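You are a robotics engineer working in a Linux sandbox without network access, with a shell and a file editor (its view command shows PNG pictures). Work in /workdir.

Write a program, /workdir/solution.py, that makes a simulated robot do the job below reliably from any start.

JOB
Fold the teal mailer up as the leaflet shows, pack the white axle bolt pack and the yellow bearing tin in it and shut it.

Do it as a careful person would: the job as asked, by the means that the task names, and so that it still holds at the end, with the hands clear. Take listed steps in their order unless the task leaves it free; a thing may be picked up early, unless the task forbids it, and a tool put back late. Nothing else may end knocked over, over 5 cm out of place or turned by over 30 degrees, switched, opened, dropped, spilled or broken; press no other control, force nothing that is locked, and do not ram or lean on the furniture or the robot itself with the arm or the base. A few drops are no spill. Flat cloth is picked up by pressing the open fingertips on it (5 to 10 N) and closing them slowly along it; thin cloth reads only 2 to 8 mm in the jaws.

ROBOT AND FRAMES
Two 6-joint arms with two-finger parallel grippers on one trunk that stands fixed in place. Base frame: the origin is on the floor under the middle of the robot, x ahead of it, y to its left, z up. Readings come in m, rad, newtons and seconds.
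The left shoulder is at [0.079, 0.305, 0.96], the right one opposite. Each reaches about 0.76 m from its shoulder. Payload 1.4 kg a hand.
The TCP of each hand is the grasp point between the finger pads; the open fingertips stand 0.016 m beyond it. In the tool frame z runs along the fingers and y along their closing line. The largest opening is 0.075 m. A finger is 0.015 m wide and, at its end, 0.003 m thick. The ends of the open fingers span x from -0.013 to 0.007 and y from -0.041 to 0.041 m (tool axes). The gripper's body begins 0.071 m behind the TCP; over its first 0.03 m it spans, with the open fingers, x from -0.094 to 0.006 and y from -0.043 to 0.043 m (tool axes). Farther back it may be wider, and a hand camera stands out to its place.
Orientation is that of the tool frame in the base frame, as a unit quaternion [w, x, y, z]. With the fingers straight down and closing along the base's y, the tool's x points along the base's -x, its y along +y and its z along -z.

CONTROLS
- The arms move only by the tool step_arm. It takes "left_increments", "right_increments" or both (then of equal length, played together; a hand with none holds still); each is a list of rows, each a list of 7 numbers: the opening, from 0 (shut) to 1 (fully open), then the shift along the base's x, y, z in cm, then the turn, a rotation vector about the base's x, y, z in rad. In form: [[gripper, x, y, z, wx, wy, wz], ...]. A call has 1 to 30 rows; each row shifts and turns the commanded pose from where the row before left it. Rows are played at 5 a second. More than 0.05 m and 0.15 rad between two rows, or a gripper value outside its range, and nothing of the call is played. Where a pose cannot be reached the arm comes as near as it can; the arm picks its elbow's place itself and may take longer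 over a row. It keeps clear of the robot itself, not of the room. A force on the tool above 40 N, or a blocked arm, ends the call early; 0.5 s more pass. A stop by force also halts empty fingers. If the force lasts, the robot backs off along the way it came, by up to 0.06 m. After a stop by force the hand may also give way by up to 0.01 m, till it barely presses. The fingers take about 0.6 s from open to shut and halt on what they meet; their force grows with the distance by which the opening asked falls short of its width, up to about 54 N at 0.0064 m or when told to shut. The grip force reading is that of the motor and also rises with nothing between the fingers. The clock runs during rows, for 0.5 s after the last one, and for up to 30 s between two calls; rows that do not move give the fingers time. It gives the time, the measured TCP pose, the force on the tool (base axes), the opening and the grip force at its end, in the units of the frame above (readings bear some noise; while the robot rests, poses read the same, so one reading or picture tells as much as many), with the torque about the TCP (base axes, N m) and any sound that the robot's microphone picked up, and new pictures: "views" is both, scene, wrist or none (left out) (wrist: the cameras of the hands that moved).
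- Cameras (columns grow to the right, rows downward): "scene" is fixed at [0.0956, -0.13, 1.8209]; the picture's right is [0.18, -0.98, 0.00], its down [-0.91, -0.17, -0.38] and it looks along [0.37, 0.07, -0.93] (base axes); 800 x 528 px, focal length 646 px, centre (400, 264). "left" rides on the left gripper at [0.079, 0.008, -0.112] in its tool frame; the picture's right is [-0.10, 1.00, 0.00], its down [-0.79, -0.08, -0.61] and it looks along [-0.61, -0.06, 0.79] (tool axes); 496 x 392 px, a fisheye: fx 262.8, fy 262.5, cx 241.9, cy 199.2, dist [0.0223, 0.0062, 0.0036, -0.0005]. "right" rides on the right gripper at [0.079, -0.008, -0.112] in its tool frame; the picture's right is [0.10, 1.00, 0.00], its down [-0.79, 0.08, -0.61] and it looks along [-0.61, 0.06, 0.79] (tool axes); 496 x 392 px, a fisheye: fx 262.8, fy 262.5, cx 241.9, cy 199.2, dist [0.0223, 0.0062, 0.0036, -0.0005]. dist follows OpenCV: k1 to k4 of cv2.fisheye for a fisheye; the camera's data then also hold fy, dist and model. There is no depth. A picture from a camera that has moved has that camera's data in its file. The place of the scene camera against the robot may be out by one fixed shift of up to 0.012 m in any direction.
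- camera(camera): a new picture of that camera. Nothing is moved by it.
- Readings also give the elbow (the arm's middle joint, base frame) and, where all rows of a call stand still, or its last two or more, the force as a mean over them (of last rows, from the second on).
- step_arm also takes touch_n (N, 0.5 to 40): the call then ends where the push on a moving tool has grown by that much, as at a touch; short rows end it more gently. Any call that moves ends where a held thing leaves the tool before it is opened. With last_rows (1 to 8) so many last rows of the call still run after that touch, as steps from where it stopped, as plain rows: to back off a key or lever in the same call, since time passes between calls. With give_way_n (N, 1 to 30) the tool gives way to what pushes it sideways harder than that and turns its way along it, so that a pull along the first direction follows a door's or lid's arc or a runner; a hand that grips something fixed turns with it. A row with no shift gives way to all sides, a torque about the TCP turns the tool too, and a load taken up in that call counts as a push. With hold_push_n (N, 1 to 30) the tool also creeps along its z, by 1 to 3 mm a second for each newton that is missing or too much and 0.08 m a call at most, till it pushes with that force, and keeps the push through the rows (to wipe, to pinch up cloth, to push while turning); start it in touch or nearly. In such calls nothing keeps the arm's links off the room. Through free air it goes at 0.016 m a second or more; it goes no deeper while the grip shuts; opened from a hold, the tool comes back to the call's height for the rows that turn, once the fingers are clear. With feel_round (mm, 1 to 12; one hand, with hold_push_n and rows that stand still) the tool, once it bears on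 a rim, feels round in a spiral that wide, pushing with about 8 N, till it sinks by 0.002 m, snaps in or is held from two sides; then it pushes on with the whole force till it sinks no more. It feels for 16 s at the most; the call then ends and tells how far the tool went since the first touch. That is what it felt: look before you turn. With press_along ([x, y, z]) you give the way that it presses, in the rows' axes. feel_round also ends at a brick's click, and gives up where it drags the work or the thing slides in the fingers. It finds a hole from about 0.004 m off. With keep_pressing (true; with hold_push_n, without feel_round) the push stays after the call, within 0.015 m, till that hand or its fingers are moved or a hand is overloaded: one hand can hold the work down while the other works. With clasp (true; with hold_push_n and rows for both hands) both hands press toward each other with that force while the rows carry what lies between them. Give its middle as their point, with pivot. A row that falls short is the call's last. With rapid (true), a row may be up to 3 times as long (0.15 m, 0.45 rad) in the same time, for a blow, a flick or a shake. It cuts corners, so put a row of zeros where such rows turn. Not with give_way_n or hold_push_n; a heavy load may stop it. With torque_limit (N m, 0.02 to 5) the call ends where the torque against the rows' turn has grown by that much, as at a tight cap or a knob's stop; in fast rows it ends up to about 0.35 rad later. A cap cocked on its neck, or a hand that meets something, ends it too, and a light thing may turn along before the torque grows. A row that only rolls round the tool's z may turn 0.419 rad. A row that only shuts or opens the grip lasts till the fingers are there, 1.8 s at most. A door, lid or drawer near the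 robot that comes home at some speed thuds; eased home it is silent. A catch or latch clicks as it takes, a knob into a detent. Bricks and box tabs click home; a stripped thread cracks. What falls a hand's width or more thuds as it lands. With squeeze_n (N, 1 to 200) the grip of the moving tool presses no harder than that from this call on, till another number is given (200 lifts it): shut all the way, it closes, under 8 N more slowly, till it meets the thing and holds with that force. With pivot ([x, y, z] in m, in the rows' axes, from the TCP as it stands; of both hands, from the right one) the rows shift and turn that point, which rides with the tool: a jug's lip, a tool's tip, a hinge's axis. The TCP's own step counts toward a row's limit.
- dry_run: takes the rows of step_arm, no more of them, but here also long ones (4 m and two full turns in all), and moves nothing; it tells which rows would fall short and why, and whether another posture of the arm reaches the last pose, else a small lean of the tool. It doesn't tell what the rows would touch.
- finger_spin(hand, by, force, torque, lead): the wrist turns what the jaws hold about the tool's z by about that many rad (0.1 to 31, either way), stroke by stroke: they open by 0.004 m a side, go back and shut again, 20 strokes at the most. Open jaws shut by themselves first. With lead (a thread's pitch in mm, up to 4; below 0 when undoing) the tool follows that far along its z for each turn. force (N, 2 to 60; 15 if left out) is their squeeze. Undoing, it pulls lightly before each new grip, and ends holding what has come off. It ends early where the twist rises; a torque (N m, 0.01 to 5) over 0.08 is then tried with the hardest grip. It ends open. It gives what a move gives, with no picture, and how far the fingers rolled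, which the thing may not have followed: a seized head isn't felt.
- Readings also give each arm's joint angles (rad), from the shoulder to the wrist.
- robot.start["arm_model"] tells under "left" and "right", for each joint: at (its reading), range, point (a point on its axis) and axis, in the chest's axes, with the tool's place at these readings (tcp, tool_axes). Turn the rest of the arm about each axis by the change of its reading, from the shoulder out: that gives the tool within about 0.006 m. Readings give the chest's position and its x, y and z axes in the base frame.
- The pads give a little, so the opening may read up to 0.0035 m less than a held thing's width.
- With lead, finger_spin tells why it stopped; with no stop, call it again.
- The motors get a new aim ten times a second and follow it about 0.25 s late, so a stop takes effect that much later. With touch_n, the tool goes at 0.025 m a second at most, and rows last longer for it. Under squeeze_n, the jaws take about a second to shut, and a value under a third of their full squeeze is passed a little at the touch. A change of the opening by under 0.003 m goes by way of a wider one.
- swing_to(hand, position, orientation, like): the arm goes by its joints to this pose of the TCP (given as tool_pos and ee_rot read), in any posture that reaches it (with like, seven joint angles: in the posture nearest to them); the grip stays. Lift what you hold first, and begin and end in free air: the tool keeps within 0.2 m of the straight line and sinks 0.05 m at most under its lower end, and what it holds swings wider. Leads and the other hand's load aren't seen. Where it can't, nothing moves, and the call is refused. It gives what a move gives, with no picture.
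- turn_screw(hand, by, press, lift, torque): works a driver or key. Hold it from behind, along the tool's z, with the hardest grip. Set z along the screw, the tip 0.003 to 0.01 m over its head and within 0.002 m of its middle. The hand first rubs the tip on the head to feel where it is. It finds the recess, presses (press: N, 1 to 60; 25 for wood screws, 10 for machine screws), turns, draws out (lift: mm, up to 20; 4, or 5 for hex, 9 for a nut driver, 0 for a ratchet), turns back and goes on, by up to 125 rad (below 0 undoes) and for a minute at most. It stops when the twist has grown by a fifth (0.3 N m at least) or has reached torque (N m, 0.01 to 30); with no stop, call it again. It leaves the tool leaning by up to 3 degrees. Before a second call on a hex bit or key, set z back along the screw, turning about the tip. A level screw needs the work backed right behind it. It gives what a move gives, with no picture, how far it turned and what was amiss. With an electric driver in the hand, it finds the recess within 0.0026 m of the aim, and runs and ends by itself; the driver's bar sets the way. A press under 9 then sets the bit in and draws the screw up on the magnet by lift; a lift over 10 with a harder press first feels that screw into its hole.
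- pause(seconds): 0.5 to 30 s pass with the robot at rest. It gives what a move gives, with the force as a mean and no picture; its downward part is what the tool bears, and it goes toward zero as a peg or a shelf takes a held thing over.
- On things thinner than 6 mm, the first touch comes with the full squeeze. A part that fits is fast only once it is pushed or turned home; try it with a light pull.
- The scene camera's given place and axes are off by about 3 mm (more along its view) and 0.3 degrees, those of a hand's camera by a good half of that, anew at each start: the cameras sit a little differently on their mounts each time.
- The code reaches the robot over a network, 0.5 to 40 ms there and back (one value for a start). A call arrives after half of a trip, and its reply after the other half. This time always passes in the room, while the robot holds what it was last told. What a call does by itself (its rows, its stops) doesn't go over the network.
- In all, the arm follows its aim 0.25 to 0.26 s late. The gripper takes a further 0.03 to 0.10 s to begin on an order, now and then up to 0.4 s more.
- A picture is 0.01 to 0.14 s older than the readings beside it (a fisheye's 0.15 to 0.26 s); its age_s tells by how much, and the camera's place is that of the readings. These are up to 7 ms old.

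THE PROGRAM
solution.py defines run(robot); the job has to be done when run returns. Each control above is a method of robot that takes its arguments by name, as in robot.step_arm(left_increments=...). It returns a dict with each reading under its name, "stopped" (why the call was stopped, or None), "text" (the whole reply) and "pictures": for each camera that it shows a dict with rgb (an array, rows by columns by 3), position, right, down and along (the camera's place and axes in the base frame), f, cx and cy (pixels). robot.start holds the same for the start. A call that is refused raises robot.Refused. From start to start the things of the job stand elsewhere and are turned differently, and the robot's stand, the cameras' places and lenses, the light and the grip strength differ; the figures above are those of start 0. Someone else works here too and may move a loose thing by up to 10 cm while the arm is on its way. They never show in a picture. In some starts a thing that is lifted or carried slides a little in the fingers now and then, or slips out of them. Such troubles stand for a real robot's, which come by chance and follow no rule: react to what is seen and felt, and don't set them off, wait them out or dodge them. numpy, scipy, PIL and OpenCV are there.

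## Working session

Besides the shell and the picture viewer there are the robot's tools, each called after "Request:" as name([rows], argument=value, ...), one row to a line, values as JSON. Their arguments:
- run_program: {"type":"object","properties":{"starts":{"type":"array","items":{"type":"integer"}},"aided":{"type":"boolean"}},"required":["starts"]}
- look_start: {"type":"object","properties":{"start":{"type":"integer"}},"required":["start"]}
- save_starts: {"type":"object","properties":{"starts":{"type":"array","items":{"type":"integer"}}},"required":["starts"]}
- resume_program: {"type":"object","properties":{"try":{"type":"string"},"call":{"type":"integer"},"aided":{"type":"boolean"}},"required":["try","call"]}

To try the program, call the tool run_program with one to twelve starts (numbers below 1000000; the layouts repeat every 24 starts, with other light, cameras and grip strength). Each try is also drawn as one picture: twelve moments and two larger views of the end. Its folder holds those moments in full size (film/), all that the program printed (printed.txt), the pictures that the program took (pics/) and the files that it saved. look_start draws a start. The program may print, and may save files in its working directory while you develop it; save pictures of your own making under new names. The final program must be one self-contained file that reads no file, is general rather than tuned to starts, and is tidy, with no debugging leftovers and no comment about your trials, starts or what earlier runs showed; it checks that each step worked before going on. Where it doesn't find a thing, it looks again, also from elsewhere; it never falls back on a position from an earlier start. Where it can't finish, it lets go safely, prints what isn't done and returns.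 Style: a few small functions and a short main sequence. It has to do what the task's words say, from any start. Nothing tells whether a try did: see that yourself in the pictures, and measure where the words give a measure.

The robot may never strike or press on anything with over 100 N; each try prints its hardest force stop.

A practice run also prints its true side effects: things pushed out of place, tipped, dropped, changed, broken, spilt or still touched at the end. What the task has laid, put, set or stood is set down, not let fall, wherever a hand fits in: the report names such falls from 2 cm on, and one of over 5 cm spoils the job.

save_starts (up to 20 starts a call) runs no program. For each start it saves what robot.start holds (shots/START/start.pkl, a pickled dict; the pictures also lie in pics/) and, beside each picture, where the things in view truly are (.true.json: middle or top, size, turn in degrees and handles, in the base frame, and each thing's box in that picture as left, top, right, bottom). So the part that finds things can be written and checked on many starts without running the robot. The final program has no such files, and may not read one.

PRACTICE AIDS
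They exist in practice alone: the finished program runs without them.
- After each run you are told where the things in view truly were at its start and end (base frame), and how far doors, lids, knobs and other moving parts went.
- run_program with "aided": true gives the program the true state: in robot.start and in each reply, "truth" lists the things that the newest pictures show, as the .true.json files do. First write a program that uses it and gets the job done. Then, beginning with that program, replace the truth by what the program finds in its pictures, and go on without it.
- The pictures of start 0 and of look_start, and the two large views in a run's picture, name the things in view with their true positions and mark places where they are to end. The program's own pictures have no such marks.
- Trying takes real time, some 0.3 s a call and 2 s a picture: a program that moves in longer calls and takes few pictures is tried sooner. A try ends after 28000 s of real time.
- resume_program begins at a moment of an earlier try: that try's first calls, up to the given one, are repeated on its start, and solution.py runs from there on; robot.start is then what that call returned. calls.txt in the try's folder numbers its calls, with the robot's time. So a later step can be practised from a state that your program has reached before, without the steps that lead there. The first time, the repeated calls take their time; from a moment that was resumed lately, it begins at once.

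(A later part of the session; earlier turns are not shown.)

Request:
run_program(starts=[67,68,69,70,71,72,73,74,77,78,80,86], aided=true)

```text
start 67: the program ran to its end; ended at 1029 s after 512 calls; force stops 0; side effects: none; picture: runs/064_start67/film.png
truly, at the start (base frame, m): teal mailer middle [0.441, -0.072, 0.741], turned 31.0 degrees; white axle bolt pack middle [0.31, -0.311, 0.751], turned 17.0 degrees; teal mailer inside top [0.439, -0.069, 0.743], turned 31.0 degrees; yellow bearing tin middle [0.486, 0.287, 0.75], turned -128.0 degrees; teal mailer tuck flap middle [0.303, 0.155, 0.741], turned to -0.0 degrees (shut 90.0, open 0.0); teal mailer lid middle [0.348, 0.082, 0.741], turned to -0.0 degrees (shut 90.0, open 0.0); teal mailer left lid wing middle [0.254, 0.027, 0.741], turned to 0.0 degrees (shut 90.0, open 0.0); teal mailer right lid wing middle [0.44, 0.14, 0.741], turned to 0.0 degrees (shut 90.0, open 0.0); teal mailer back wall middle [0.394, 0.006, 0.741], turned to -0.0 degrees (shut 90.0, open 0.0); teal mailer left wall top middle [0.304, -0.156, 0.741], turned to 0.0 degrees (shut 90.0, open 0.0); teal mailer left outer wall middle [0.332, -0.139, 0.741], turned to 0.0 degrees (shut 90.0, open 0.0); teal mailer left inner wall middle [0.276, -0.173, 0.741], turned to 0.0 degrees (shut 90.0, open 0.0); teal mailer left back ear middle [0.29, -0.059, 0.741], turned to 0.0 degrees (shut 90.0, open 0.0); teal mailer right back ear middle [0.499, 0.068, 0.741], turned to 0.0 degrees (shut 90.0, open 0.0); teal mailer left front ear middle [0.384, -0.212, 0.741], turned to -0.0 degrees (shut 90.0, open 0.0); teal mailer front wall middle [0.489, -0.15, 0.741], turned to 0.0 degrees (shut 90.0, open 0.0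)
truly, at the end (base frame, m): teal mailer middle [0.484, 0.047, 0.741], turned -82.0 degrees; white axle bolt pack middle [0.496, 0.003, 0.754], turned 6.0 degrees; yellow bearing tin middle [0.481, 0.092, 0.753], turned -129.0 degrees; teal mailer left lid wing middle [0.469, 0.132, 0.817], turned to 92.0 degrees (shut 90.0, open 0.0); teal mailer left wall top middle [0.47, 0.141, 0.8], turned to 91.9 degrees (shut 90.0, open 0.0); teal mailer right lid wing middle [0.494, -0.038, 0.817], turned to 94.6 degrees (shut 90.0, open 0.0); teal mailer right wall top middle [0.498, -0.048, 0.8], turned to 90.7 degrees (shut 90.0, open 0.0); teal mailer left outer wall middle [0.469, 0.144, 0.771], turned to 89.5 degrees (shut 90.0, open 0.0); teal mailer left inner wall middle [0.47, 0.137, 0.771], turned to 87.4 degrees (shut 90.0, open 0.0); teal mailer right outer wall middle [0.498, -0.051, 0.771], turned to 89.5 degrees (shut 90.0, open 0.0); teal mailer tuck flap middle [0.422, 0.038, 0.858], turned to 58.4 degrees (shut 90.0, open 0.0); teal mailer lid middle [0.495, 0.048, 0.835], turned to 54.1 degrees (shut 90.0, open 0.0); teal mailer front wall middle [0.424, 0.038, 0.771], turned to 91.3 degrees (shut 90.0, open 0.0); teal mailer back wall middle [0.544, 0.056, 0.771], turned to 91.3 degrees (shut 90.0, open 0.0); paste pot middle [0.576, -0.435, 0.761], turned -100.0 degrees; mailer leaflet middle [0.833, -0.08, 0.873], turned -93.0 degrees
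truly, parts that move: teal mailer tuck flap turns from 90 (shut) to 0 (open) degrees: -0 at the start, -1 to 125.6 on the way, 58.4 at the end; teal mailer lid turns from 90 (shut) to 0 (open) degrees: -0 at the start, -3.9 to 86.5 on the way, 54.1 at the end; teal mailer left lid wing turns from 90 (shut) to 0 (open) degrees: 0 at the start, -0.2 to 158.9 on the way, 92 at the end; teal mailer right lid wing turns from 90 (shut) to 0 (open) degrees: 0 at the start, -1 to 159.1 on the way, 94.6 at the end; teal mailer back wall turns from 90 (shut) to 0 (open) degrees: -0 at the start, -0.1 to 148.6 on the way, 91.3 at the end; teal mailer left wall top turns from 90 (shut) to 0 (open) degrees: 0 at the start, -0.4 to 98.2 on the way, 91.9 at the end; teal mailer left outer wall turns from 90 (shut) to 0 (open) degrees: 0 at the start, 0 to 90.5 on the way, 89.5 at the end; teal mailer left inner wall turns from 90 (shut) to 0 (open) degrees: 0 at the start, 0 to 119.5 on the way, 87.4 at the end
FAILED in shut Trouble('the lid does not stay shut')

start 68: the program ran to its end; ended at 881 s after 447 calls; force stops 0; side effects: none; picture: runs/064_start68/film.png
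truly, at the start (base frame, m): teal mailer middle [0.413, -0.085, 0.741], turned -124.0 degrees; white axle bolt pack middle [0.431, -0.38, 0.751], turned -166.0 degrees; teal mailer inside top [0.416, -0.087, 0.743], turned -124.0 degrees; yellow bearing tin middle [0.616, 0.332, 0.75], turned -154.0 degrees; teal mailer right outer wall middle [0.342, -0.192, 0.741], turned to 0.0 degrees (shut 90.0, open 0.0); teal mailer right wall top middle [0.324, -0.219, 0.741], turned to 0.0 degrees (shut 90.0, open 0.0); teal mailer right inner wall middle [0.306, -0.246, 0.741], turned to 0.0 degrees (shut 90.0, open 0.0); teal mailer right back ear middle [0.42, -0.237, 0.741], turned to 0.0 degrees (shut 90.0, open 0.0); teal mailer right front ear middle [0.271, -0.137, 0.741], turned to -0.0 degrees (shut 90.0, open 0.0); teal mailer back wall middle [0.489, -0.136, 0.741], turned to -0.0 degrees (shut 90.0, open 0.0); teal mailer front wall middle [0.338, -0.035, 0.741], turned to 0.0 degrees (shut 90.0, open 0.0); teal mailer right lid wing middle [0.504, -0.276, 0.741], turned to 0.0 degrees (shut 90.0, open 0.0); teal mailer lid middle [0.563, -0.185, 0.741], turned to -0.0 degrees (shut 90.0, open 0.0); teal mailer left outer wall middle [0.484, 0.021, 0.741], turned to 0.0 degrees (shut 90.0, open 0.0); teal mailer left back ear middle [0.556, -0.033, 0.741], turned to 0.0 degrees (shut 90.0, open 0.0); teal mailer left front ear middle [0.406, 0.066, 0.741], turned to -0.0 degrees (shut 90.0, open 0.0)
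truly, at the end (base frame, m): teal mailer middle [0.389, 0.033, 0.741], turned -116.0 degrees; white axle bolt pack middle [0.377, -0.006, 0.754], turned 156.0 degrees; yellow bearing tin middle [0.408, 0.064, 0.753], turned 168.0 degrees; teal mailer left wall top middle [0.43, 0.119, 0.801], turned to 86.4 degrees (shut 90.0, open 0.0); teal mailer right wall top middle [0.348, -0.052, 0.801], turned to 83.0 degrees (shut 90.0, open 0.0); teal mailer left outer wall middle [0.431, 0.122, 0.771], turned to 89.5 degrees (shut 90.0, open 0.0); teal mailer right outer wall middle [0.346, -0.055, 0.771], turned to 89.6 degrees (shut 90.0, open 0.0); teal mailer right front ear middle [0.314, -0.036, 0.772], turned to 89.5 degrees (shut 90.0, open 0.0); teal mailer left inner wall middle [0.428, 0.116, 0.772], turned to 92.9 degrees (shut 90.0, open 0.0); teal mailer left lid wing middle [0.425, 0.111, 0.776], turned to 94.2 degrees (shut 90.0, open 0.0); teal mailer right inner wall middle [0.349, -0.049, 0.772], turned to 96.3 degrees (shut 90.0, open 0.0); teal mailer lid middle [0.389, 0.033, 0.798], turned to 90.9 degrees (shut 90.0, open 0.0); teal mailer tuck flap middle [0.335, 0.059, 0.77], turned to 88.5 degrees (shut 90.0, open 0.0); teal mailer front wall middle [0.33, 0.061, 0.771], turned to 84.2 degrees (shut 90.0, open 0.0); teal mailer back wall middle [0.444, 0.007, 0.771], turned to 91.3 degrees (shut 90.0, open 0.0)
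truly, parts that move: teal mailer right outer wall turns from 90 (shut) to 0 (open) degrees: 0 at the start, -0.1 to 90.7 on the way, 89.6 at the end; teal mailer right wall top turns from 90 (shut) to 0 (open) degrees: 0 at the start, -0.2 to 91.3 on the way, 83 at the end; teal mailer right inner wall turns from 90 (shut) to 0 (open) degrees: 0 at the start, 0 to 111.5 on the way, 96.3 at the end; teal mailer right back ear turns from 90 (shut) to 0 (open) degrees: 0 at the start, -27.9 to 155.6 on the way, 89.6 at the end; teal mailer right front ear turns from 90 (shut) to 0 (open) degrees: -0 at the start, -18.1 to 166.1 on the way, 89.5 at the end; teal mailer back wall turns from 90 (shut) to 0 (open) degrees: -0 at the start, -0 to 148.1 on the way, 91.3 at the end; teal mailer front wall turns from 90 (shut) to 0 (open) degrees: 0 at the start, 0 to 142.8 on the way, 84.2 at the end; teal mailer right lid wing turns from 90 (shut) to 0 (open) degrees: 0 at the start, -0.1 to 159.8 on the way, 93.8 at the end
done 447

start 69: the program ran to its end; ended at 884 s after 459 calls; force stops 0; side effects: none; picture: runs/064_start69/film.png
truly, at the start (base frame, m): teal mailer middle [0.376, -0.039, 0.741], turned -112.0 degrees; white axle bolt pack middle [0.619, -0.283, 0.751], turned 136.0 degrees; teal mailer inside top [0.38, -0.041, 0.743], turned -112.0 degrees; yellow bearing tin middle [0.493, 0.261, 0.75], turned 113.0 degrees; teal mailer left front ear middle [0.338, 0.108, 0.741], turned to -0.0 degrees (shut 90.0, open 0.0); teal mailer left inner wall middle [0.447, 0.14, 0.741], turned to 0.0 degrees (shut 90.0, open 0.0); teal mailer left wall top middle [0.435, 0.11, 0.741], turned to 0.0 degrees (shut 90.0, open 0.0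); teal mailer left outer wall middle [0.423, 0.08, 0.741], turned to 0.0 degrees (shut 90.0, open 0.0); teal mailer front wall middle [0.292, -0.006, 0.741], turned to 0.0 degrees (shut 90.0, open 0.0); teal mailer left back ear middle [0.504, 0.042, 0.741], turned to 0.0 degrees (shut 90.0, open 0.0); paste pot middle [0.576, -0.485, 0.761], turned -100.0 degrees; teal mailer back wall middle [0.461, -0.073, 0.741], turned to -0.0 degrees (shut 90.0, open 0.0); teal mailer left lid wing middle [0.585, -0.005, 0.741], turned to 0.0 degrees (shut 90.0, open 0.0); teal mailer right front ear middle [0.248, -0.12, 0.741], turned to -0.0 degrees (shut 90.0, open 0.0); teal mailer right inner wall middle [0.305, -0.219, 0.741], turned to 0.0 degrees (shut 90.0, open 0.0); teal mailer right outer wall middle [0.329, -0.158, 0.741], turned to 0.0 degrees (shut 90.0, open 0.0)
truly, at the end (base frame, m): teal mailer middle [0.382, 0.034, 0.741], turned -119.0 degrees; white axle bolt pack middle [0.368, 0.007, 0.754], turned 152.0 degrees; teal mailer inside top [0.386, 0.032, 0.743], turned -119.0 degrees; yellow bearing tin middle [0.402, 0.061, 0.753], turned 80.0 degrees; teal mailer left wall top middle [0.428, 0.118, 0.801], turned to 89.8 degrees (shut 90.0, open 0.0); teal mailer right wall top middle [0.337, -0.05, 0.801], turned to 81.6 degrees (shut 90.0, open 0.0); teal mailer left front ear middle [0.395, 0.135, 0.772], turned to 89.5 degrees (shut 90.0, open 0.0); teal mailer left outer wall middle [0.43, 0.121, 0.771], turned to 89.5 degrees (shut 90.0, open 0.0); teal mailer right front ear middle [0.304, -0.032, 0.772], turned to 89.5 degrees (shut 90.0, open 0.0); teal mailer right outer wall middle [0.335, -0.052, 0.771], turned to 89.6 degrees (shut 90.0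, open 0.0); teal mailer left inner wall middle [0.426, 0.114, 0.772], turned to 89.5 degrees (shut 90.0, open 0.0); teal mailer left lid wing middle [0.423, 0.109, 0.776], turned to 95.3 degrees (shut 90.0, open 0.0); teal mailer right inner wall middle [0.339, -0.046, 0.772], turned to 97.6 degrees (shut 90.0, open 0.0); teal mailer right lid wing middle [0.342, -0.04, 0.776], turned to 95.9 degrees (shut 90.0, open 0.0); teal mailer lid middle [0.383, 0.034, 0.798], turned to 90.9 degrees (shut 90.0, open 0.0); teal mailer tuck flap middle [0.331, 0.062, 0.77], turned to 88.5 degrees (shut 90.0, open 0.0)
truly, parts that move: teal mailer left front ear turns from 90 (shut) to 0 (open) degrees: -0 at the start, -18.9 to 161.9 on the way, 89.5 at the end; teal mailer left inner wall turns from 90 (shut) to 0 (open) degrees: 0 at the start, 0 to 111.4 on the way, 89.5 at the end; teal mailer left wall top turns from 90 (shut) to 0 (open) degrees: 0 at the start, -0.3 to 97.9 on the way, 89.8 at the end; teal mailer left outer wall turns from 90 (shut) to 0 (open) degrees: 0 at the start, 0 to 90.5 on the way, 89.5 at the end; teal mailer front wall turns from 90 (shut) to 0 (open) degrees: 0 at the start, 0 to 143.1 on the way, 84.5 at the end; teal mailer left back ear turns from 90 (shut) to 0 (open) degrees: 0 at the start, -27.5 to 162.7 on the way, 89.5 at the end; teal mailer back wall turns from 90 (shut) to 0 (open) degrees: -0 at the start, -0.1 to 147.4 on the way, 91.3 at the end; teal mailer left lid wing turns from 90 (shut) to 0 (open) degrees: 0 at the start, 0 to 160.1 on the way, 95.3 at the end
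done 459

start 70: the program ran to its end; ended at 943 s after 504 calls; force stops 0; side effects: none; picture: runs/064_start70/film.png
truly, at the start (base frame, m): teal mailer middle [0.38, -0.128, 0.741], turned -66.0 degrees; white axle bolt pack middle [0.332, -0.472, 0.751], turned 141.0 degrees; teal mailer inside top [0.383, -0.126, 0.743], turned -66.0 degrees; yellow bearing tin middle [0.485, 0.183, 0.75], turned -94.0 degrees; teal mailer right front ear middle [0.349, -0.276, 0.741], turned to -0.0 degrees (shut 90.0, open 0.0); teal mailer right outer wall middle [0.433, -0.244, 0.741], turned to 0.0 degrees (shut 90.0, open 0.0); teal mailer front wall middle [0.297, -0.165, 0.741], turned to 0.0 degrees (shut 90.0, open 0.0); teal mailer right wall top middle [0.446, -0.274, 0.741], turned to 0.0 degrees (shut 90.0, open 0.0); teal mailer right inner wall middle [0.46, -0.304, 0.741], turned to 0.0 degrees (shut 90.0, open 0.0); teal mailer right back ear middle [0.512, -0.202, 0.741], turned to 0.0 degrees (shut 90.0, open 0.0); teal mailer left front ear middle [0.248, -0.053, 0.741], turned to -0.0 degrees (shut 90.0, open 0.0); teal mailer back wall middle [0.463, -0.09, 0.741], turned to -0.0 degrees (shut 90.0, open 0.0); teal mailer left outer wall middle [0.327, -0.011, 0.741], turned to 0.0 degrees (shut 90.0, open 0.0); teal mailer right lid wing middle [0.59, -0.152, 0.741], turned to 0.0 degrees (shut 90.0, open 0.0); teal mailer left wall top middle [0.313, 0.019, 0.741], turned to 0.0 degrees (shut 90.0, open 0.0); teal mailer left inner wall middle [0.3, 0.048, 0.741], turned to 0.0 degrees (shut 90.0, open 0.0)
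truly, at the end (base frame, m): teal mailer middle [0.277, 0.139, 0.741], turned -119.0 degrees; white axle bolt pack middle [0.238, 0.094, 0.754], turned 141.0 degrees; yellow bearing tin middle [0.254, 0.165, 0.753], turned -120.0 degrees; teal mailer right wall top middle [0.231, 0.056, 0.801], turned to 85.3 degrees (shut 90.0, open 0.0); teal mailer right lid wing middle [0.267, 0.046, 0.861], turned to 91.0 degrees (shut 90.0, open 0.0); teal mailer right inner wall middle [0.233, 0.059, 0.772], turned to 93.9 degrees (shut 90.0, open 0.0); teal mailer right outer wall middle [0.229, 0.053, 0.771], turned to 89.5 degrees (shut 90.0, open 0.0); teal mailer left wall top middle [0.323, 0.223, 0.8], turned to 91.9 degrees (shut 90.0, open 0.0); teal mailer left lid wing middle [0.35, 0.198, 0.861], turned to 91.4 degrees (shut 90.0, open 0.0); teal mailer left outer wall middle [0.325, 0.226, 0.771], turned to 89.5 degrees (shut 90.0, open 0.0); teal mailer left inner wall middle [0.321, 0.219, 0.771], turned to 87.4 degrees (shut 90.0, open 0.0); teal mailer front wall middle [0.222, 0.17, 0.771], turned to 87.7 degrees (shut 90.0, open 0.0); teal mailer tuck flap middle [0.303, 0.125, 0.924], turned to 78.6 degrees (shut 90.0, open 0.0); teal mailer lid middle [0.328, 0.111, 0.86], turned to 1.3 degrees (shut 90.0, open 0.0); teal mailer back wall middle [0.33, 0.11, 0.771], turned to 91.1 degrees (shut 90.0, open 0.0)
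truly, parts that move: teal mailer right front ear turns from 90 (shut) to 0 (open) degrees: -0 at the start, -18 to 163.5 on the way, 89.5 at the end; teal mailer right outer wall turns from 90 (shut) to 0 (open) degrees: 0 at the start, 0 to 90.7 on the way, 89.5 at the end; teal mailer front wall turns from 90 (shut) to 0 (open) degrees: 0 at the start, 0 to 142.7 on the way, 87.7 at the end; teal mailer right wall top turns from 90 (shut) to 0 (open) degrees: 0 at the start, -0.3 to 86.9 on the way, 85.3 at the end; teal mailer right inner wall turns from 90 (shut) to 0 (open) degrees: 0 at the start, 0 to 111.2 on the way, 93.9 at the end; teal mailer right back ear turns from 90 (shut) to 0 (open) degrees: 0 at the start, -29.7 to 156.9 on the way, 89.6 at the end; teal mailer left front ear turns from 90 (shut) to 0 (open) degrees: -0 at the start, -18 to 160.9 on the way, 89.5 at the end; teal mailer back wall turns from 90 (shut) to 0 (open) degrees: -0 at the start, -0 to 148.5 on the way, 91.1 at the end
FAILED in shut Trouble('the front wall could not be gripped')

start 71: the program ran to its end; ended at 933 s after 475 calls; force stops 0; side effects: none; picture: runs/064_start71/film.png
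truly, at the start (base frame, m): teal mailer middle [0.471, -0.057, 0.741], turned -126.0 degrees; white axle bolt pack middle [0.454, -0.407, 0.751], turned -25.0 degrees; teal mailer inside top [0.474, -0.059, 0.743], turned -126.0 degrees; yellow bearing tin middle [0.507, 0.187, 0.75], turned 114.0 degrees; teal mailer front wall middle [0.397, -0.003, 0.741], turned to 0.0 degrees (shut 90.0, open 0.0); teal mailer right front ear middle [0.326, -0.103, 0.741], turned to -0.0 degrees (shut 90.0, open 0.0); teal mailer left front ear middle [0.47, 0.095, 0.741], turned to -0.0 degrees (shut 90.0, open 0.0); teal mailer right outer wall middle [0.396, -0.16, 0.741], turned to 0.0 degrees (shut 90.0, open 0.0); teal mailer right wall top middle [0.376, -0.187, 0.741], turned to 0.0 degrees (shut 90.0, open 0.0); teal mailer left outer wall middle [0.546, 0.047, 0.741], turned to 0.0 degrees (shut 90.0, open 0.0); teal mailer right inner wall middle [0.357, -0.213, 0.741], turned to 0.0 degrees (shut 90.0, open 0.0); teal mailer left wall top middle [0.565, 0.074, 0.741], turned to 0.0 degrees (shut 90.0, open 0.0); teal mailer left inner wall middle [0.584, 0.1, 0.741], turned to 0.0 degrees (shut 90.0, open 0.0); teal mailer back wall middle [0.545, -0.11, 0.741], turned to -0.0 degrees (shut 90.0, open 0.0); teal mailer right back ear middle [0.472, -0.208, 0.741], turned to 0.0 degrees (shut 90.0, open 0.0); teal mailer left back ear middle [0.615, -0.01, 0.741], turned to 0.0 degrees (shut 90.0, open 0.0)
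truly, at the end (base frame, m): teal mailer middle [0.491, 0.012, 0.741], turned -86.0 degrees; white axle bolt pack middle [0.492, -0.022, 0.754], turned 3.0 degrees; yellow bearing tin middle [0.484, 0.049, 0.753], turned 122.0 degrees; teal mailer right lid wing middle [0.5, -0.073, 0.834], turned to 94.7 degrees (shut 90.0, open 0.0); teal mailer left lid wing middle [0.49, 0.097, 0.834], turned to 95.5 degrees (shut 90.0, open 0.0); teal mailer right wall top middle [0.497, -0.083, 0.8], turned to 91.5 degrees (shut 90.0, open 0.0); teal mailer left wall top middle [0.485, 0.107, 0.8], turned to 92.0 degrees (shut 90.0, open 0.0); teal mailer left front ear middle [0.449, 0.105, 0.771], turned to 89.5 degrees (shut 90.0, open 0.0); teal mailer right outer wall middle [0.497, -0.086, 0.771], turned to 89.5 degrees (shut 90.0, open 0.0); teal mailer left outer wall middle [0.485, 0.111, 0.771], turned to 89.5 degrees (shut 90.0, open 0.0); teal mailer right inner wall middle [0.496, -0.079, 0.771], turned to 87.8 degrees (shut 90.0, open 0.0); teal mailer left inner wall middle [0.485, 0.103, 0.771], turned to 87.3 degrees (shut 90.0, open 0.0); teal mailer tuck flap middle [0.45, 0.01, 0.886], turned to 65.2 degrees (shut 90.0, open 0.0); teal mailer lid middle [0.513, 0.014, 0.847], turned to 38.2 degrees (shut 90.0, open 0.0); teal mailer front wall middle [0.428, 0.008, 0.771], turned to 87.1 degrees (shut 90.0, open 0.0); teal mailer back wall middle [0.551, 0.016, 0.771], turned to 91.3 degrees (shut 90.0, open 0.0)
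truly, parts that move: teal mailer front wall turns from 90 (shut) to 0 (open) degrees: 0 at the start, 0 to 142.4 on the way, 87.1 at the end; teal mailer right front ear turns from 90 (shut) to 0 (open) degrees: -0 at the start, -16.9 to 165.6 on the way, 89.5 at the end; teal mailer left front ear turns from 90 (shut) to 0 (open) degrees: -0 at the start, -16.9 to 160.2 on the way, 89.5 at the end; teal mailer right outer wall turns from 90 (shut) to 0 (open) degrees: 0 at the start, 0 to 90.8 on the way, 89.5 at the end; teal mailer right wall top turns from 90 (shut) to 0 (open) degrees: 0 at the start, -0.2 to 94 on the way, 91.5 at the end; teal mailer left outer wall turns from 90 (shut) to 0 (open) degrees: 0 at the start, 0 to 90.5 on the way, 89.5 at the end; teal mailer right inner wall turns from 90 (shut) to 0 (open) degrees: 0 at the start, 0 to 113.6 on the way, 87.8 at the end; teal mailer left wall top turns from 90 (shut) to 0 (open) degrees: 0 at the start, -0.4 to 94.1 on the way, 92 at the end
FAILED in shut Trouble('the lid does not stay shut')

start 72: the program ran to its end; ended at 968 s after 517 calls; force stops 0; side effects: none; picture: runs/064_start72/film.png
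truly, at the start (base frame, m): teal mailer middle [0.464, -0.208, 0.741], turned -88.0 degrees; white axle bolt pack middle [0.382, -0.481, 0.751], turned 13.0 degrees; teal mailer inside top [0.468, -0.208, 0.743], turned -88.0 degrees; yellow bearing tin middle [0.441, 0.241, 0.75], turned -148.0 degrees; teal mailer right front ear middle [0.38, -0.334, 0.741], turned to -0.0 degrees (shut 90.0, open 0.0); teal mailer right inner wall middle [0.472, -0.401, 0.741], turned to 0.0 degrees (shut 90.0, open 0.0); teal mailer right wall top middle [0.471, -0.369, 0.741], turned to 0.0 degrees (shut 90.0, open 0.0); teal mailer right outer wall middle [0.47, -0.336, 0.741], turned to 0.0 degrees (shut 90.0, open 0.0); teal mailer front wall middle [0.374, -0.211, 0.741], turned to 0.0 degrees (shut 90.0, open 0.0)
truly, at the end (base frame, m): teal mailer middle [0.349, 0.054, 0.741], turned -116.0 degrees; white axle bolt pack middle [0.347, 0.017, 0.754], turned -26.0 degrees; teal mailer inside top [0.353, 0.052, 0.743], turned -116.0 degrees; yellow bearing tin middle [0.374, 0.079, 0.753], turned 179.0 degrees; teal mailer left wall top middle [0.391, 0.14, 0.8], turned to 92.3 degrees (shut 90.0, open 0.0); teal mailer right wall top middle [0.308, -0.032, 0.8], turned to 90.9 degrees (shut 90.0, open 0.0); teal mailer left outer wall middle [0.392, 0.143, 0.771], turned to 89.5 degrees (shut 90.0, open 0.0); teal mailer right outer wall middle [0.306, -0.035, 0.771], turned to 89.5 degrees (shut 90.0, open 0.0); teal mailer right front ear middle [0.275, -0.016, 0.772], turned to 89.5 degrees (shut 90.0, open 0.0); teal mailer left inner wall middle [0.389, 0.136, 0.771], turned to 87.0 degrees (shut 90.0, open 0.0); teal mailer left lid wing middle [0.386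, 0.131, 0.776], turned to 94.4 degrees (shut 90.0, open 0.0); teal mailer right inner wall middle [0.309, -0.028, 0.771], turned to 88.4 degrees (shut 90.0, open 0.0); teal mailer lid middle [0.349, 0.054, 0.798], turned to 90.9 degrees (shut 90.0, open 0.0); teal mailer tuck flap middle [0.296, 0.08, 0.77], turned to 88.6 degrees (shut 90.0, open 0.0); teal mailer front wall middle [0.291, 0.082, 0.771], turned to 84.8 degrees (shut 90.0, open 0.0); teal mailer back wall middle [0.404, 0.028, 0.771], turned to 91.3 degrees (shut 90.0, open 0.0)
truly, parts that move: teal mailer right front ear turns from 90 (shut) to 0 (open) degrees: -0 at the start, -14.3 to 160.8 on the way, 89.5 at the end; teal mailer right inner wall turns from 90 (shut) to 0 (open) degrees: 0 at the start, 0 to 111.3 on the way, 88.4 at the end; teal mailer right wall top turns from 90 (shut) to 0 (open) degrees: 0 at the start, -0.3 to 93.2 on the way, 90.9 at the end; teal mailer right outer wall turns from 90 (shut) to 0 (open) degrees: 0 at the start, -0.1 to 90.6 on the way, 89.5 at the end; teal mailer front wall turns from 90 (shut) to 0 (open) degrees: 0 at the start, 0 to 141.6 on the way, 84.8 at the end; teal mailer right back ear turns from 90 (shut) to 0 (open) degrees: 0 at the start, -30.5 to 154.3 on the way, 89.6 at the end; teal mailer left inner wall turns from 90 (shut) to 0 (open) degrees: 0 at the start, 0 to 111.2 on the way, 87 at the end; teal mailer back wall turns from 90 (shut) to 0 (open) degrees: -0 at the start, -0.1 to 148.7 on the way, 91.3 at the end
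done 517

start 73: the program ran to its end; ended at 944 s after 485 calls; force stops 0; side effects: none; picture: runs/064_start73/film.png
truly, at the start (base frame, m): teal mailer middle [0.412, -0.049, 0.741], turned -120.0 degrees; white axle bolt pack middle [0.381, -0.437, 0.751], turned -165.0 degrees; teal mailer inside top [0.415, -0.051, 0.743], turned -120.0 degrees; yellow bearing tin middle [0.49, 0.273, 0.75], turned -167.0 degrees; teal mailer front wall middle [0.333, -0.004, 0.741], turned to 0.0 degrees (shut 90.0, open 0.0); teal mailer left front ear middle [0.394, 0.102, 0.741], turned to -0.0 degrees (shut 90.0, open 0.0); teal mailer right front ear middle [0.274, -0.111, 0.741], turned to -0.0 degrees (shut 90.0, open 0.0); teal mailer left outer wall middle [0.475, 0.062, 0.741], turned to 0.0 degrees (shut 90.0, open 0.0); teal mailer left wall top middle [0.491, 0.091, 0.741], turned to 0.0 degrees (shut 90.0, open 0.0); teal mailer left inner wall middle [0.507, 0.119, 0.741], turned to 0.0 degrees (shut 90.0, open 0.0); teal mailer right outer wall middle [0.349, -0.16, 0.741], turned to 0.0 degrees (shut 90.0, open 0.0); teal mailer right wall top middle [0.333, -0.189, 0.741], turned to 0.0 degrees (shut 90.0, open 0.0); teal mailer back wall middle [0.491, -0.094, 0.741], turned to -0.0 degrees (shut 90.0, open 0.0); teal mailer right inner wall middle [0.317, -0.217, 0.741], turned to 0.0 degrees (shut 90.0, open 0.0); teal mailer left back ear middle [0.55, 0.013, 0.741], turned to 0.0 degrees (shut 90.0, open 0.0); paste pot middle [0.576, -0.485, 0.761], turned -100.0 degrees
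truly, at the end (base frame, m): teal mailer middle [0.294, 0.1, 0.741], turned -122.0 degrees; white axle bolt pack middle [0.285, 0.065, 0.754], turned 148.0 degrees; yellow bearing tin middle [0.32, 0.129, 0.753], turned 153.0 degrees; teal mailer left wall top middle [0.344, 0.181, 0.8], turned to 90.5 degrees (shut 90.0, open 0.0); teal mailer right wall top middle [0.244, 0.019, 0.801], turned to 89.7 degrees (shut 90.0, open 0.0); teal mailer left outer wall middle [0.346, 0.184, 0.771], turned to 89.5 degrees (shut 90.0, open 0.0); teal mailer left lid wing middle [0.339, 0.174, 0.776], turned to 91.6 degrees (shut 90.0, open 0.0); teal mailer left inner wall middle [0.342, 0.178, 0.771], turned to 88.8 degrees (shut 90.0, open 0.0); teal mailer right outer wall middle [0.242, 0.017, 0.771], turned to 89.5 degrees (shut 90.0, open 0.0); teal mailer right inner wall middle [0.246, 0.023, 0.772], turned to 89.6 degrees (shut 90.0, open 0.0); teal mailer right lid wing middle [0.249, 0.028, 0.776], turned to 94.6 degrees (shut 90.0, open 0.0); teal mailer lid middle [0.294, 0.1, 0.798], turned to 90.9 degrees (shut 90.0, open 0.0); teal mailer tuck flap middle [0.244, 0.131, 0.77], turned to 88.5 degrees (shut 90.0, open 0.0); teal mailer front wall middle [0.239, 0.134, 0.771], turned to 84.6 degrees (shut 90.0, open 0.0); teal mailer back wall middle [0.345, 0.068, 0.771], turned to 91.3 degrees (shut 90.0, open 0.0)
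truly, parts that move: teal mailer front wall turns from 90 (shut) to 0 (open) degrees: 0 at the start, 0 to 144.7 on the way, 84.6 at the end; teal mailer left front ear turns from 90 (shut) to 0 (open) degrees: -0 at the start, -23.5 to 158 on the way, 89.5 at the end; teal mailer right front ear turns from 90 (shut) to 0 (open) degrees: -0 at the start, -23.5 to 161 on the way, 89.5 at the end; teal mailer left outer wall turns from 90 (shut) to 0 (open) degrees: 0 at the start, 0 to 90.5 on the way, 89.5 at the end; teal mailer left wall top turns from 90 (shut) to 0 (open) degrees: 0 at the start, -0.3 to 92.3 on the way, 90.5 at the end; teal mailer left inner wall turns from 90 (shut) to 0 (open) degrees: 0 at the start, 0 to 110.9 on the way, 88.8 at the end; teal mailer right outer wall turns from 90 (shut) to 0 (open) degrees: 0 at the start, 0 to 90.6 on the way, 89.5 at the end; teal mailer right wall top turns from 90 (shut) to 0 (open) degrees: 0 at the start, 0 to 91.8 on the way, 89.7 at the end
done 485

start 74: the program ran to its end; ended at 801 s after 417 calls; force stops 0; side effects: none; picture: runs/064_start74/film.png
truly, at the start (base frame, m): teal mailer middle [0.376, 0.098, 0.741], turned -113.0 degrees; white axle bolt pack middle [0.557, -0.159, 0.751], turned 22.0 degrees; teal mailer inside top [0.38, 0.096, 0.743], turned -113.0 degrees; yellow bearing tin middle [0.471, 0.331, 0.75], turned -158.0 degrees; paste pot middle [0.576, -0.435, 0.761], turned -100.0 degrees; teal mailer left front ear middle [0.341, 0.245, 0.741], turned to -0.0 degrees (shut 90.0, open 0.0); teal mailer right inner wall middle [0.301, -0.08, 0.741], turned to 0.0 degrees (shut 90.0, open 0.0); teal mailer left inner wall middle [0.451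, 0.276, 0.741], turned to 0.0 degrees (shut 90.0, open 0.0); teal mailer left wall top middle [0.439, 0.246, 0.741], turned to 0.0 degrees (shut 90.0, open 0.0); teal mailer right wall top middle [0.314, -0.051, 0.741], turned to 0.0 degrees (shut 90.0, open 0.0); lube dropper middle [0.676, -0.44, 0.779], turned 90.0 degrees; teal mailer left outer wall middle [0.426, 0.216, 0.741], turned to 0.0 degrees (shut 90.0, open 0.0); teal mailer right back ear middle [0.411, -0.05, 0.741], turned to 0.0 degrees (shut 90.0, open 0.0)
truly, at the end (base frame, m): teal mailer middle [0.379, 0.034, 0.741], turned -118.0 degrees; white axle bolt pack middle [0.368, -0.002, 0.754], turned -28.0 degrees; teal mailer inside top [0.382, 0.032, 0.743], turned -118.0 degrees; yellow bearing tin middle [0.402, 0.067, 0.753], turned 159.0 degrees; teal mailer right wall top middle [0.334, -0.05, 0.8], turned to 91.9 degrees (shut 90.0, open 0.0); teal mailer left wall top middle [0.424, 0.117, 0.8], turned to 92.1 degrees (shut 90.0, open 0.0); teal mailer right outer wall middle [0.332, -0.053, 0.771], turned to 89.5 degrees (shut 90.0, open 0.0); teal mailer right front ear middle [0.301, -0.033, 0.772], turned to 89.5 degrees (shut 90.0, open 0.0); teal mailer left outer wall middle [0.425, 0.12, 0.771], turned to 89.5 degrees (shut 90.0, open 0.0); teal mailer right inner wall middle [0.335, -0.047, 0.771], turned to 87.4 degrees (shut 90.0, open 0.0); teal mailer left lid wing middle [0.419, 0.11, 0.776], turned to 92.0 degrees (shut 90.0, open 0.0); teal mailer left inner wall middle [0.422, 0.114, 0.771], turned to 87.2 degrees (shut 90.0, open 0.0); teal mailer lid middle [0.379, 0.033, 0.798], turned to 90.9 degrees (shut 90.0, open 0.0); teal mailer tuck flap middle [0.327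, 0.061, 0.77], turned to 88.5 degrees (shut 90.0, open 0.0); teal mailer front wall middle [0.322, 0.064, 0.771], turned to 84.8 degrees (shut 90.0, open 0.0); teal mailer back wall middle [0.432, 0.005, 0.771], turned to 91.3 degrees (shut 90.0, open 0.0)
truly, parts that move: teal mailer left front ear turns from 90 (shut) to 0 (open) degrees: -0 at the start, -13.5 to 163.4 on the way, 89.5 at the end; teal mailer right inner wall turns from 90 (shut) to 0 (open) degrees: 0 at the start, 0 to 110.8 on the way, 87.4 at the end; teal mailer left inner wall turns from 90 (shut) to 0 (open) degrees: 0 at the start, 0 to 111.1 on the way, 87.2 at the end; teal mailer left wall top turns from 90 (shut) to 0 (open) degrees: 0 at the start, -0.3 to 94 on the way, 92.1 at the end; teal mailer right wall top turns from 90 (shut) to 0 (open) degrees: 0 at the start, 0 to 94 on the way, 91.9 at the end; teal mailer left outer wall turns from 90 (shut) to 0 (open) degrees: 0 at the start, 0 to 90.5 on the way, 89.5 at the end; teal mailer right back ear turns from 90 (shut) to 0 (open) degrees: 0 at the start, -30.1 to 153.6 on the way, 89.5 at the end; teal mailer front wall turns from 90 (shut) to 0 (open) degrees: 0 at the start, 0 to 141.3 on the way, 84.8 at the end
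done 417

start 77: the program ran to its end; ended at 835 s after 440 calls; force stops 0; side effects: none; picture: runs/064_start77/film.png
truly, at the start (base frame, m): teal mailer middle [0.401, 0.064, 0.741], turned -75.0 degrees; white axle bolt pack middle [0.302, -0.374, 0.751], turned -42.0 degrees; teal mailer inside top [0.405, 0.066, 0.743], turned -75.0 degrees; yellow bearing tin middle [0.481, 0.37, 0.75], turned -168.0 degrees; teal mailer left outer wall middle [0.368, 0.188, 0.741], turned to 0.0 degrees (shut 90.0, open 0.0); teal mailer right front ear middle [0.347, -0.077, 0.741], turned to -0.0 degrees (shut 90.0, open 0.0); teal mailer left wall top middle [0.36, 0.22, 0.741], turned to 0.0 degrees (shut 90.0, open 0.0); teal mailer left inner wall middle [0.351, 0.251, 0.741], turned to 0.0 degrees (shut 90.0, open 0.0); teal mailer left front ear middle [0.283, 0.159, 0.741], turned to -0.0 degrees (shut 90.0, open 0.0); teal mailer left back ear middle [0.456, 0.206, 0.741], turned to 0.0 degrees (shut 90.0, open 0.0); teal mailer right outer wall middle [0.435, -0.059, 0.741], turned to 0.0 degrees (shut 90.0, open 0.0); teal mailer right wall top middle [0.443, -0.091, 0.741], turned to 0.0 degrees (shut 90.0, open 0.0); teal mailer right inner wall middle [0.452, -0.122, 0.741], turned to 0.0 degrees (shut 90.0, open 0.0); teal mailer front wall middle [0.314, 0.041, 0.741], turned to 0.0 degrees (shut 90.0, open 0.0); teal mailer back wall middle [0.489, 0.088, 0.741], turned to -0.0 degrees (shut 90.0, open 0.0); teal mailer left lid wing middle [0.549, 0.217, 0.741], turned to 0.0 degrees (shut 90.0, open 0.0)
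truly, at the end (base frame, m): teal mailer middle [0.394, 0.033, 0.741], turned -116.0 degrees; white axle bolt pack middle [0.385, 0.001, 0.754], turned -25.0 degrees; teal mailer inside top [0.397, 0.031, 0.743], turned -116.0 degrees; yellow bearing tin middle [0.415, 0.065, 0.753], turned 147.0 degrees; teal mailer right wall top middle [0.352, -0.053, 0.801], turned to 85.3 degrees (shut 90.0, open 0.0); teal mailer left wall top middle [0.435, 0.119, 0.8], turned to 91.6 degrees (shut 90.0, open 0.0); teal mailer right front ear middle [0.319, -0.036, 0.772], turned to 89.5 degrees (shut 90.0, open 0.0); teal mailer right outer wall middle [0.351, -0.056, 0.771], turned to 89.5 degrees (shut 90.0, open 0.0); teal mailer left outer wall middle [0.437, 0.122, 0.771], turned to 89.5 degrees (shut 90.0, open 0.0); teal mailer right inner wall middle [0.354, -0.049, 0.772], turned to 94.0 degrees (shut 90.0, open 0.0); teal mailer right lid wing middle [0.356, -0.043, 0.776], turned to 95.7 degrees (shut 90.0, open 0.0); teal mailer left lid wing middle [0.431, 0.111, 0.776], turned to 90.5 degrees (shut 90.0, open 0.0); teal mailer left inner wall middle [0.434, 0.115, 0.771], turned to 87.7 degrees (shut 90.0, open 0.0); teal mailer lid middle [0.394, 0.033, 0.798], turned to 90.9 degrees (shut 90.0, open 0.0); teal mailer tuck flap middle [0.341, 0.059, 0.77], turned to 88.5 degrees (shut 90.0, open 0.0); teal mailer front wall middle [0.336, 0.061, 0.771], turned to 84.7 degrees (shut 90.0, open 0.0)
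truly, parts that move: teal mailer left outer wall turns from 90 (shut) to 0 (open) degrees: 0 at the start, 0 to 90.5 on the way, 89.5 at the end; teal mailer right front ear turns from 90 (shut) to 0 (open) degrees: -0 at the start, -13.7 to 159.3 on the way, 89.5 at the end; teal mailer left wall top turns from 90 (shut) to 0 (open) degrees: 0 at the start, -0.3 to 98.2 on the way, 91.6 at the end; teal mailer left inner wall turns from 90 (shut) to 0 (open) degrees: 0 at the start, 0 to 111.5 on the way, 87.7 at the end; teal mailer left front ear turns from 90 (shut) to 0 (open) degrees: -0 at the start, -13.7 to 160.6 on the way, 89.5 at the end; teal mailer left back ear turns from 90 (shut) to 0 (open) degrees: 0 at the start, -26.5 to 157.2 on the way, 89.5 at the end; teal mailer right outer wall turns from 90 (shut) to 0 (open) degrees: 0 at the start, 0 to 90.6 on the way, 89.5 at the end; teal mailer right wall top turns from 90 (shut) to 0 (open) degrees: 0 at the start, -0.1 to 92.3 on the way, 85.3 at the end
done 440

start 78: the program ran to its end; ended at 972 s after 491 calls; force stops 0; side effects: none; picture: runs/064_start78/film.png
truly, at the start (base frame, m): teal mailer middle [0.405, -0.028, 0.741], turned -103.0 degrees; white axle bolt pack middle [0.352, -0.374, 0.751], turned -59.0 degrees; teal mailer inside top [0.409, -0.029, 0.743], turned -103.0 degrees; yellow bearing tin middle [0.458, 0.228, 0.75], turned -31.0 degrees; teal mailer right front ear middle [0.29, -0.127, 0.741], turned to -0.0 degrees (shut 90.0, open 0.0); teal mailer right wall top middle [0.368, -0.185, 0.741], turned to 0.0 degrees (shut 90.0, open 0.0); teal mailer right outer wall middle [0.376, -0.153, 0.741], turned to 0.0 degrees (shut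 90.0, open 0.0); teal mailer front wall middle [0.317, -0.007, 0.741], turned to 0.0 degrees (shut 90.0, open 0.0); teal mailer right inner wall middle [0.361, -0.216, 0.741], turned to 0.0 degrees (shut 90.0, open 0.0); teal mailer left front ear middle [0.346, 0.111, 0.741], turned to -0.0 degrees (shut 90.0, open 0.0); teal mailer right back ear middle [0.465, -0.168, 0.741], turned to 0.0 degrees (shut 90.0, open 0.0); teal mailer left outer wall middle [0.435, 0.096, 0.741], turned to 0.0 degrees (shut 90.0, open 0.0); teal mailer left wall top middle [0.442, 0.128, 0.741], turned to 0.0 degrees (shut 90.0, open 0.0); teal mailer left inner wall middle [0.45, 0.16, 0.741], turned to 0.0 degrees (shut 90.0, open 0.0); teal mailer back wall middle [0.494, -0.049, 0.741], turned to -0.0 degrees (shut 90.0, open 0.0); teal mailer left back ear middle [0.521, 0.07, 0.741], turned to 0.0 degrees (shut 90.0, open 0.0)
truly, at the end (base frame, m): teal mailer middle [0.501, 0.024, 0.741], turned -84.0 degrees; white axle bolt pack middle [0.505, -0.011, 0.754], turned 6.0 degrees; yellow bearing tin middle [0.498, 0.06, 0.753], turned -26.0 degrees; teal mailer left lid wing middle [0.489, 0.108, 0.817], turned to 94.6 degrees (shut 90.0, open 0.0); teal mailer left wall top middle [0.49, 0.118, 0.801], turned to 86.5 degrees (shut 90.0, open 0.0); teal mailer right lid wing middle [0.508, -0.061, 0.817], turned to 95.8 degrees (shut 90.0, open 0.0); teal mailer right wall top middle [0.511, -0.071, 0.801], turned to 88.2 degrees (shut 90.0, open 0.0); teal mailer left outer wall middle [0.49, 0.121, 0.771], turned to 89.5 degrees (shut 90.0, open 0.0); teal mailer left inner wall middle [0.49, 0.114, 0.772], turned to 92.8 degrees (shut 90.0, open 0.0); teal mailer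 right outer wall middle [0.512, -0.074, 0.771], turned to 89.5 degrees (shut 90.0, open 0.0); teal mailer tuck flap middle [0.438, 0.016, 0.86], turned to 53.4 degrees (shut 90.0, open 0.0); teal mailer lid middle [0.511, 0.025, 0.835], turned to 54.1 degrees (shut 90.0, open 0.0); teal mailer front wall middle [0.44, 0.017, 0.771], turned to 90.5 degrees (shut 90.0, open 0.0); paste pot middle [0.576, -0.485, 0.761], turned -100.0 degrees; mailer leaflet middle [0.827, -0.072, 0.873], turned -83.0 degrees; lube dropper middle [0.676, -0.49, 0.779], turned 90.0 degrees
truly, parts that move: teal mailer right front ear turns from 90 (shut) to 0 (open) degrees: -0 at the start, -17.4 to 167.5 on the way, 89.5 at the end; teal mailer right wall top turns from 90 (shut) to 0 (open) degrees: 0 at the start, -0.3 to 92.8 on the way, 88.2 at the end; teal mailer right outer wall turns from 90 (shut) to 0 (open) degrees: 0 at the start, -0.1 to 90.8 on the way, 89.5 at the end; teal mailer front wall turns from 90 (shut) to 0 (open) degrees: 0 at the start, 0 to 142.5 on the way, 90.5 at the end; teal mailer right inner wall turns from 90 (shut) to 0 (open) degrees: 0 at the start, 0 to 111.4 on the way, 91.1 at the end; teal mailer left front ear turns from 90 (shut) to 0 (open) degrees: -0 at the start, -17.4 to 159.4 on the way, 89.5 at the end; teal mailer right back ear turns from 90 (shut) to 0 (open) degrees: 0 at the start, -29 to 153.3 on the way, 89.6 at the end; teal mailer left outer wall turns from 90 (shut) to 0 (open) degrees: 0 at the start, 0 to 90.5 on the way, 89.5 at the end
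FAILED in shut Trouble('the lid does not stay shut')

start 80: the program ran to its end; ended at 850 s after 441 calls; force stops 0; side effects: none; picture: runs/064_start80/film.png
truly, at the start (base frame, m): teal mailer middle [0.444, 0.016, 0.741], turned -178.0 degrees; white axle bolt pack middle [0.311, -0.257, 0.751], turned -109.0 degrees; teal mailer inside top [0.444, 0.012, 0.743], turned -178.0 degrees; yellow bearing tin middle [0.413, 0.348, 0.75], turned -84.0 degrees; teal mailer tuck flap middle [0.452, -0.251, 0.741], turned to -0.0 degrees (shut 90.0, open 0.0); teal mailer right lid wing middle [0.341, -0.169, 0.741], turned to 0.0 degrees (shut 90.0, open 0.0); paste pot middle [0.576, -0.435, 0.761], turned -100.0 degrees; teal mailer lid middle [0.449, -0.165, 0.741], turned to -0.0 degrees (shut 90.0, open 0.0)
truly, at the end (base frame, m): teal mailer middle [0.381, 0.04, 0.741], turned -122.0 degrees; white axle bolt pack middle [0.364, 0.007, 0.754], turned 147.0 degrees; teal mailer inside top [0.384, 0.037, 0.743], turned -122.0 degrees; yellow bearing tin middle [0.4, 0.066, 0.753], turned -122.0 degrees; teal mailer right lid wing middle [0.336, -0.034, 0.828], turned to 93.0 degrees (shut 90.0, open 0.0); teal mailer left lid wing middle [0.427, 0.111, 0.828], turned to 94.8 degrees (shut 90.0, open 0.0); teal mailer right wall top middle [0.33, -0.041, 0.801], turned to 80.6 degrees (shut 90.0, open 0.0); teal mailer left wall top middle [0.431, 0.12, 0.8], turned to 92.3 degrees (shut 90.0, open 0.0); teal mailer right outer wall middle [0.328, -0.044, 0.771], turned to 89.6 degrees (shut 90.0, open 0.0); teal mailer left front ear middle [0.4, 0.14, 0.772], turned to 89.5 degrees (shut 90.0, open 0.0); teal mailer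 right inner wall middle [0.332, -0.038, 0.773], turned to 98.6 degrees (shut 90.0, open 0.0); teal mailer left outer wall middle [0.433, 0.123, 0.771], turned to 89.5 degrees (shut 90.0, open 0.0); teal mailer right front ear middle [0.299, -0.022, 0.772], turned to 89.6 degrees (shut 90.0, open 0.0); teal mailer left inner wall middle [0.429, 0.117, 0.771], turned to 87.0 degrees (shut 90.0, open 0.0); teal mailer tuck flap middle [0.339, 0.066, 0.873], turned to 69.0 degrees (shut 90.0, open 0.0); teal mailer lid middle [0.395, 0.03, 0.842], turned to 44.3 degrees (shut 90.0, open 0.0)
truly, parts that move: teal mailer tuck flap turns from 90 (shut) to 0 (open) degrees: -0 at the start, -1.7 to 119.8 on the way, 69 at the end; teal mailer right lid wing turns from 90 (shut) to 0 (open) degrees: 0 at the start, -0.1 to 157.2 on the way, 93 at the end; teal mailer lid turns from 90 (shut) to 0 (open) degrees: -0 at the start, -3.2 to 73.2 on the way, 44.3 at the end; teal mailer right front ear turns from 90 (shut) to 0 (open) degrees: -0 at the start, -11.8 to 158.5 on the way, 89.6 at the end; teal mailer front wall turns from 90 (shut) to 0 (open) degrees: 0 at the start, 0 to 140.4 on the way, 85.3 at the end; teal mailer right inner wall turns from 90 (shut) to 0 (open) degrees: 0 at the start, 0 to 119.9 on the way, 98.6 at the end; teal mailer right wall top turns from 90 (shut) to 0 (open) degrees: 0 at the start, 0 to 83 on the way, 80.6 at the end; teal mailer right outer wall turns from 90 (shut) to 0 (open) degrees: -0 at the start, -0 to 90.5 on the way, 89.6 at the end
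done 441

start 86: the program ran to its end; ended at 1061 s after 545 calls; force stops 0; side effects: none; picture: runs/064_start86/film.png
truly, at the start (base frame, m): teal mailer middle [0.456, -0.012, 0.741], turned 130.0 degrees; white axle bolt pack middle [0.491, -0.299, 0.751], turned 10.0 degrees; teal mailer inside top [0.453, -0.014, 0.743], turned 130.0 degrees; yellow bearing tin middle [0.502, 0.314, 0.75], turned -117.0 degrees; teal mailer right lid wing middle [0.247, -0.046, 0.741], turned to 0.0 degrees (shut 90.0, open 0.0); teal mailer lid middle [0.319, -0.128, 0.741], turned to -0.0 degrees (shut 90.0, open 0.0); teal mailer tuck flap middle [0.253, -0.184, 0.741], turned to -0.0 degrees (shut 90.0, open 0.0); teal mailer right back ear middle [0.309, 0.024, 0.741], turned to 0.0 degrees (shut 90.0, open 0.0); teal mailer back wall middle [0.387, -0.071, 0.741], turned to -0.0 degrees (shut 90.0, open 0.0); teal mailer left lid wing middle [0.388, -0.212, 0.741], turned to 0.0 degrees (shut 90.0, open 0.0); teal mailer right outer wall middle [0.374, 0.086, 0.741], turned to 0.0 degrees (shut 90.0, open 0.0); teal mailer left back ear middle [0.467, -0.163, 0.741], turned to 0.0 degrees (shut 90.0, open 0.0); teal mailer right wall top middle [0.353, 0.111, 0.741], turned to 0.0 degrees (shut 90.0, open 0.0); teal mailer right inner wall middle [0.332, 0.136, 0.741], turned to 0.0 degrees (shut 90.0, open 0.0); teal mailer left outer wall middle [0.539, -0.11, 0.741], turned to 0.0 degrees (shut 90.0, open 0.0); teal mailer right front ear middle [0.446, 0.139, 0.741], turned to -0.0 degrees (shut 90.0, open 0.0)
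truly, at the end (base frame, m): teal mailer middle [0.301, 0.079, 0.741], turned -108.0 degrees; white axle bolt pack middle [0.299, 0.035, 0.754], turned -16.0 degrees; yellow bearing tin middle [0.324, 0.105, 0.753], turned -147.0 degrees; teal mailer left lid wing middle [0.328, 0.16, 0.825], turned to 93.4 degrees (shut 90.0, open 0.0); teal mailer right lid wing middle [0.275, -0.002, 0.825], turned to 93.8 degrees (shut 90.0, open 0.0); teal mailer left wall top middle [0.331, 0.169, 0.801], turned to 85.8 degrees (shut 90.0, open 0.0); teal mailer right wall top middle [0.271, -0.011, 0.801], turned to 85.5 degrees (shut 90.0, open 0.0); teal mailer left outer wall middle [0.332, 0.173, 0.771], turned to 89.5 degrees (shut 90.0, open 0.0); teal mailer left inner wall middle [0.33, 0.166, 0.772], turned to 93.5 degrees (shut 90.0, open 0.0); teal mailer right outer wall middle [0.27, -0.015, 0.771], turned to 89.5 degrees (shut 90.0, open 0.0); teal mailer right inner wall middle [0.273, -0.008, 0.772], turned to 93.8 degrees (shut 90.0, open 0.0); teal mailer tuck flap middle [0.257, 0.094, 0.862], turned to 87.5 degrees (shut 90.0, open 0.0); teal mailer lid middle [0.316, 0.074, 0.841], turned to 46.8 degrees (shut 90.0, open 0.0); teal mailer front wall middle [0.242, 0.099, 0.771], turned to 87.6 degrees (shut 90.0, open 0.0)
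truly, parts that move: teal mailer right lid wing turns from 90 (shut) to 0 (open) degrees: 0 at the start, -0.4 to 162.3 on the way, 93.8 at the end; teal mailer lid turns from 90 (shut) to 0 (open) degrees: -0 at the start, -3.6 to 74.7 on the way, 46.8 at the end; teal mailer tuck flap turns from 90 (shut) to 0 (open) degrees: -0 at the start, -1.8 to 145.5 on the way, 87.5 at the end; teal mailer right back ear turns from 90 (shut) to 0 (open) degrees: 0 at the start, -28.8 to 155.5 on the way, 89.6 at the end; teal mailer back wall turns from 90 (shut) to 0 (open) degrees: -0 at the start, -0.1 to 148.3 on the way, 91.3 at the end; teal mailer left lid wing turns from 90 (shut) to 0 (open) degrees: 0 at the start, -0.5 to 161.2 on the way, 93.4 at the end; teal mailer right outer wall turns from 90 (shut) to 0 (open) degrees: 0 at the start, -0.1 to 90.6 on the way, 89.5 at the end; teal mailer left back ear turns from 90 (shut) to 0 (open) degrees: 0 at the start, -28.8 to 163.9 on the way, 89.5 at the end
FAILED in shut Trouble('the lid does not stay shut')
```

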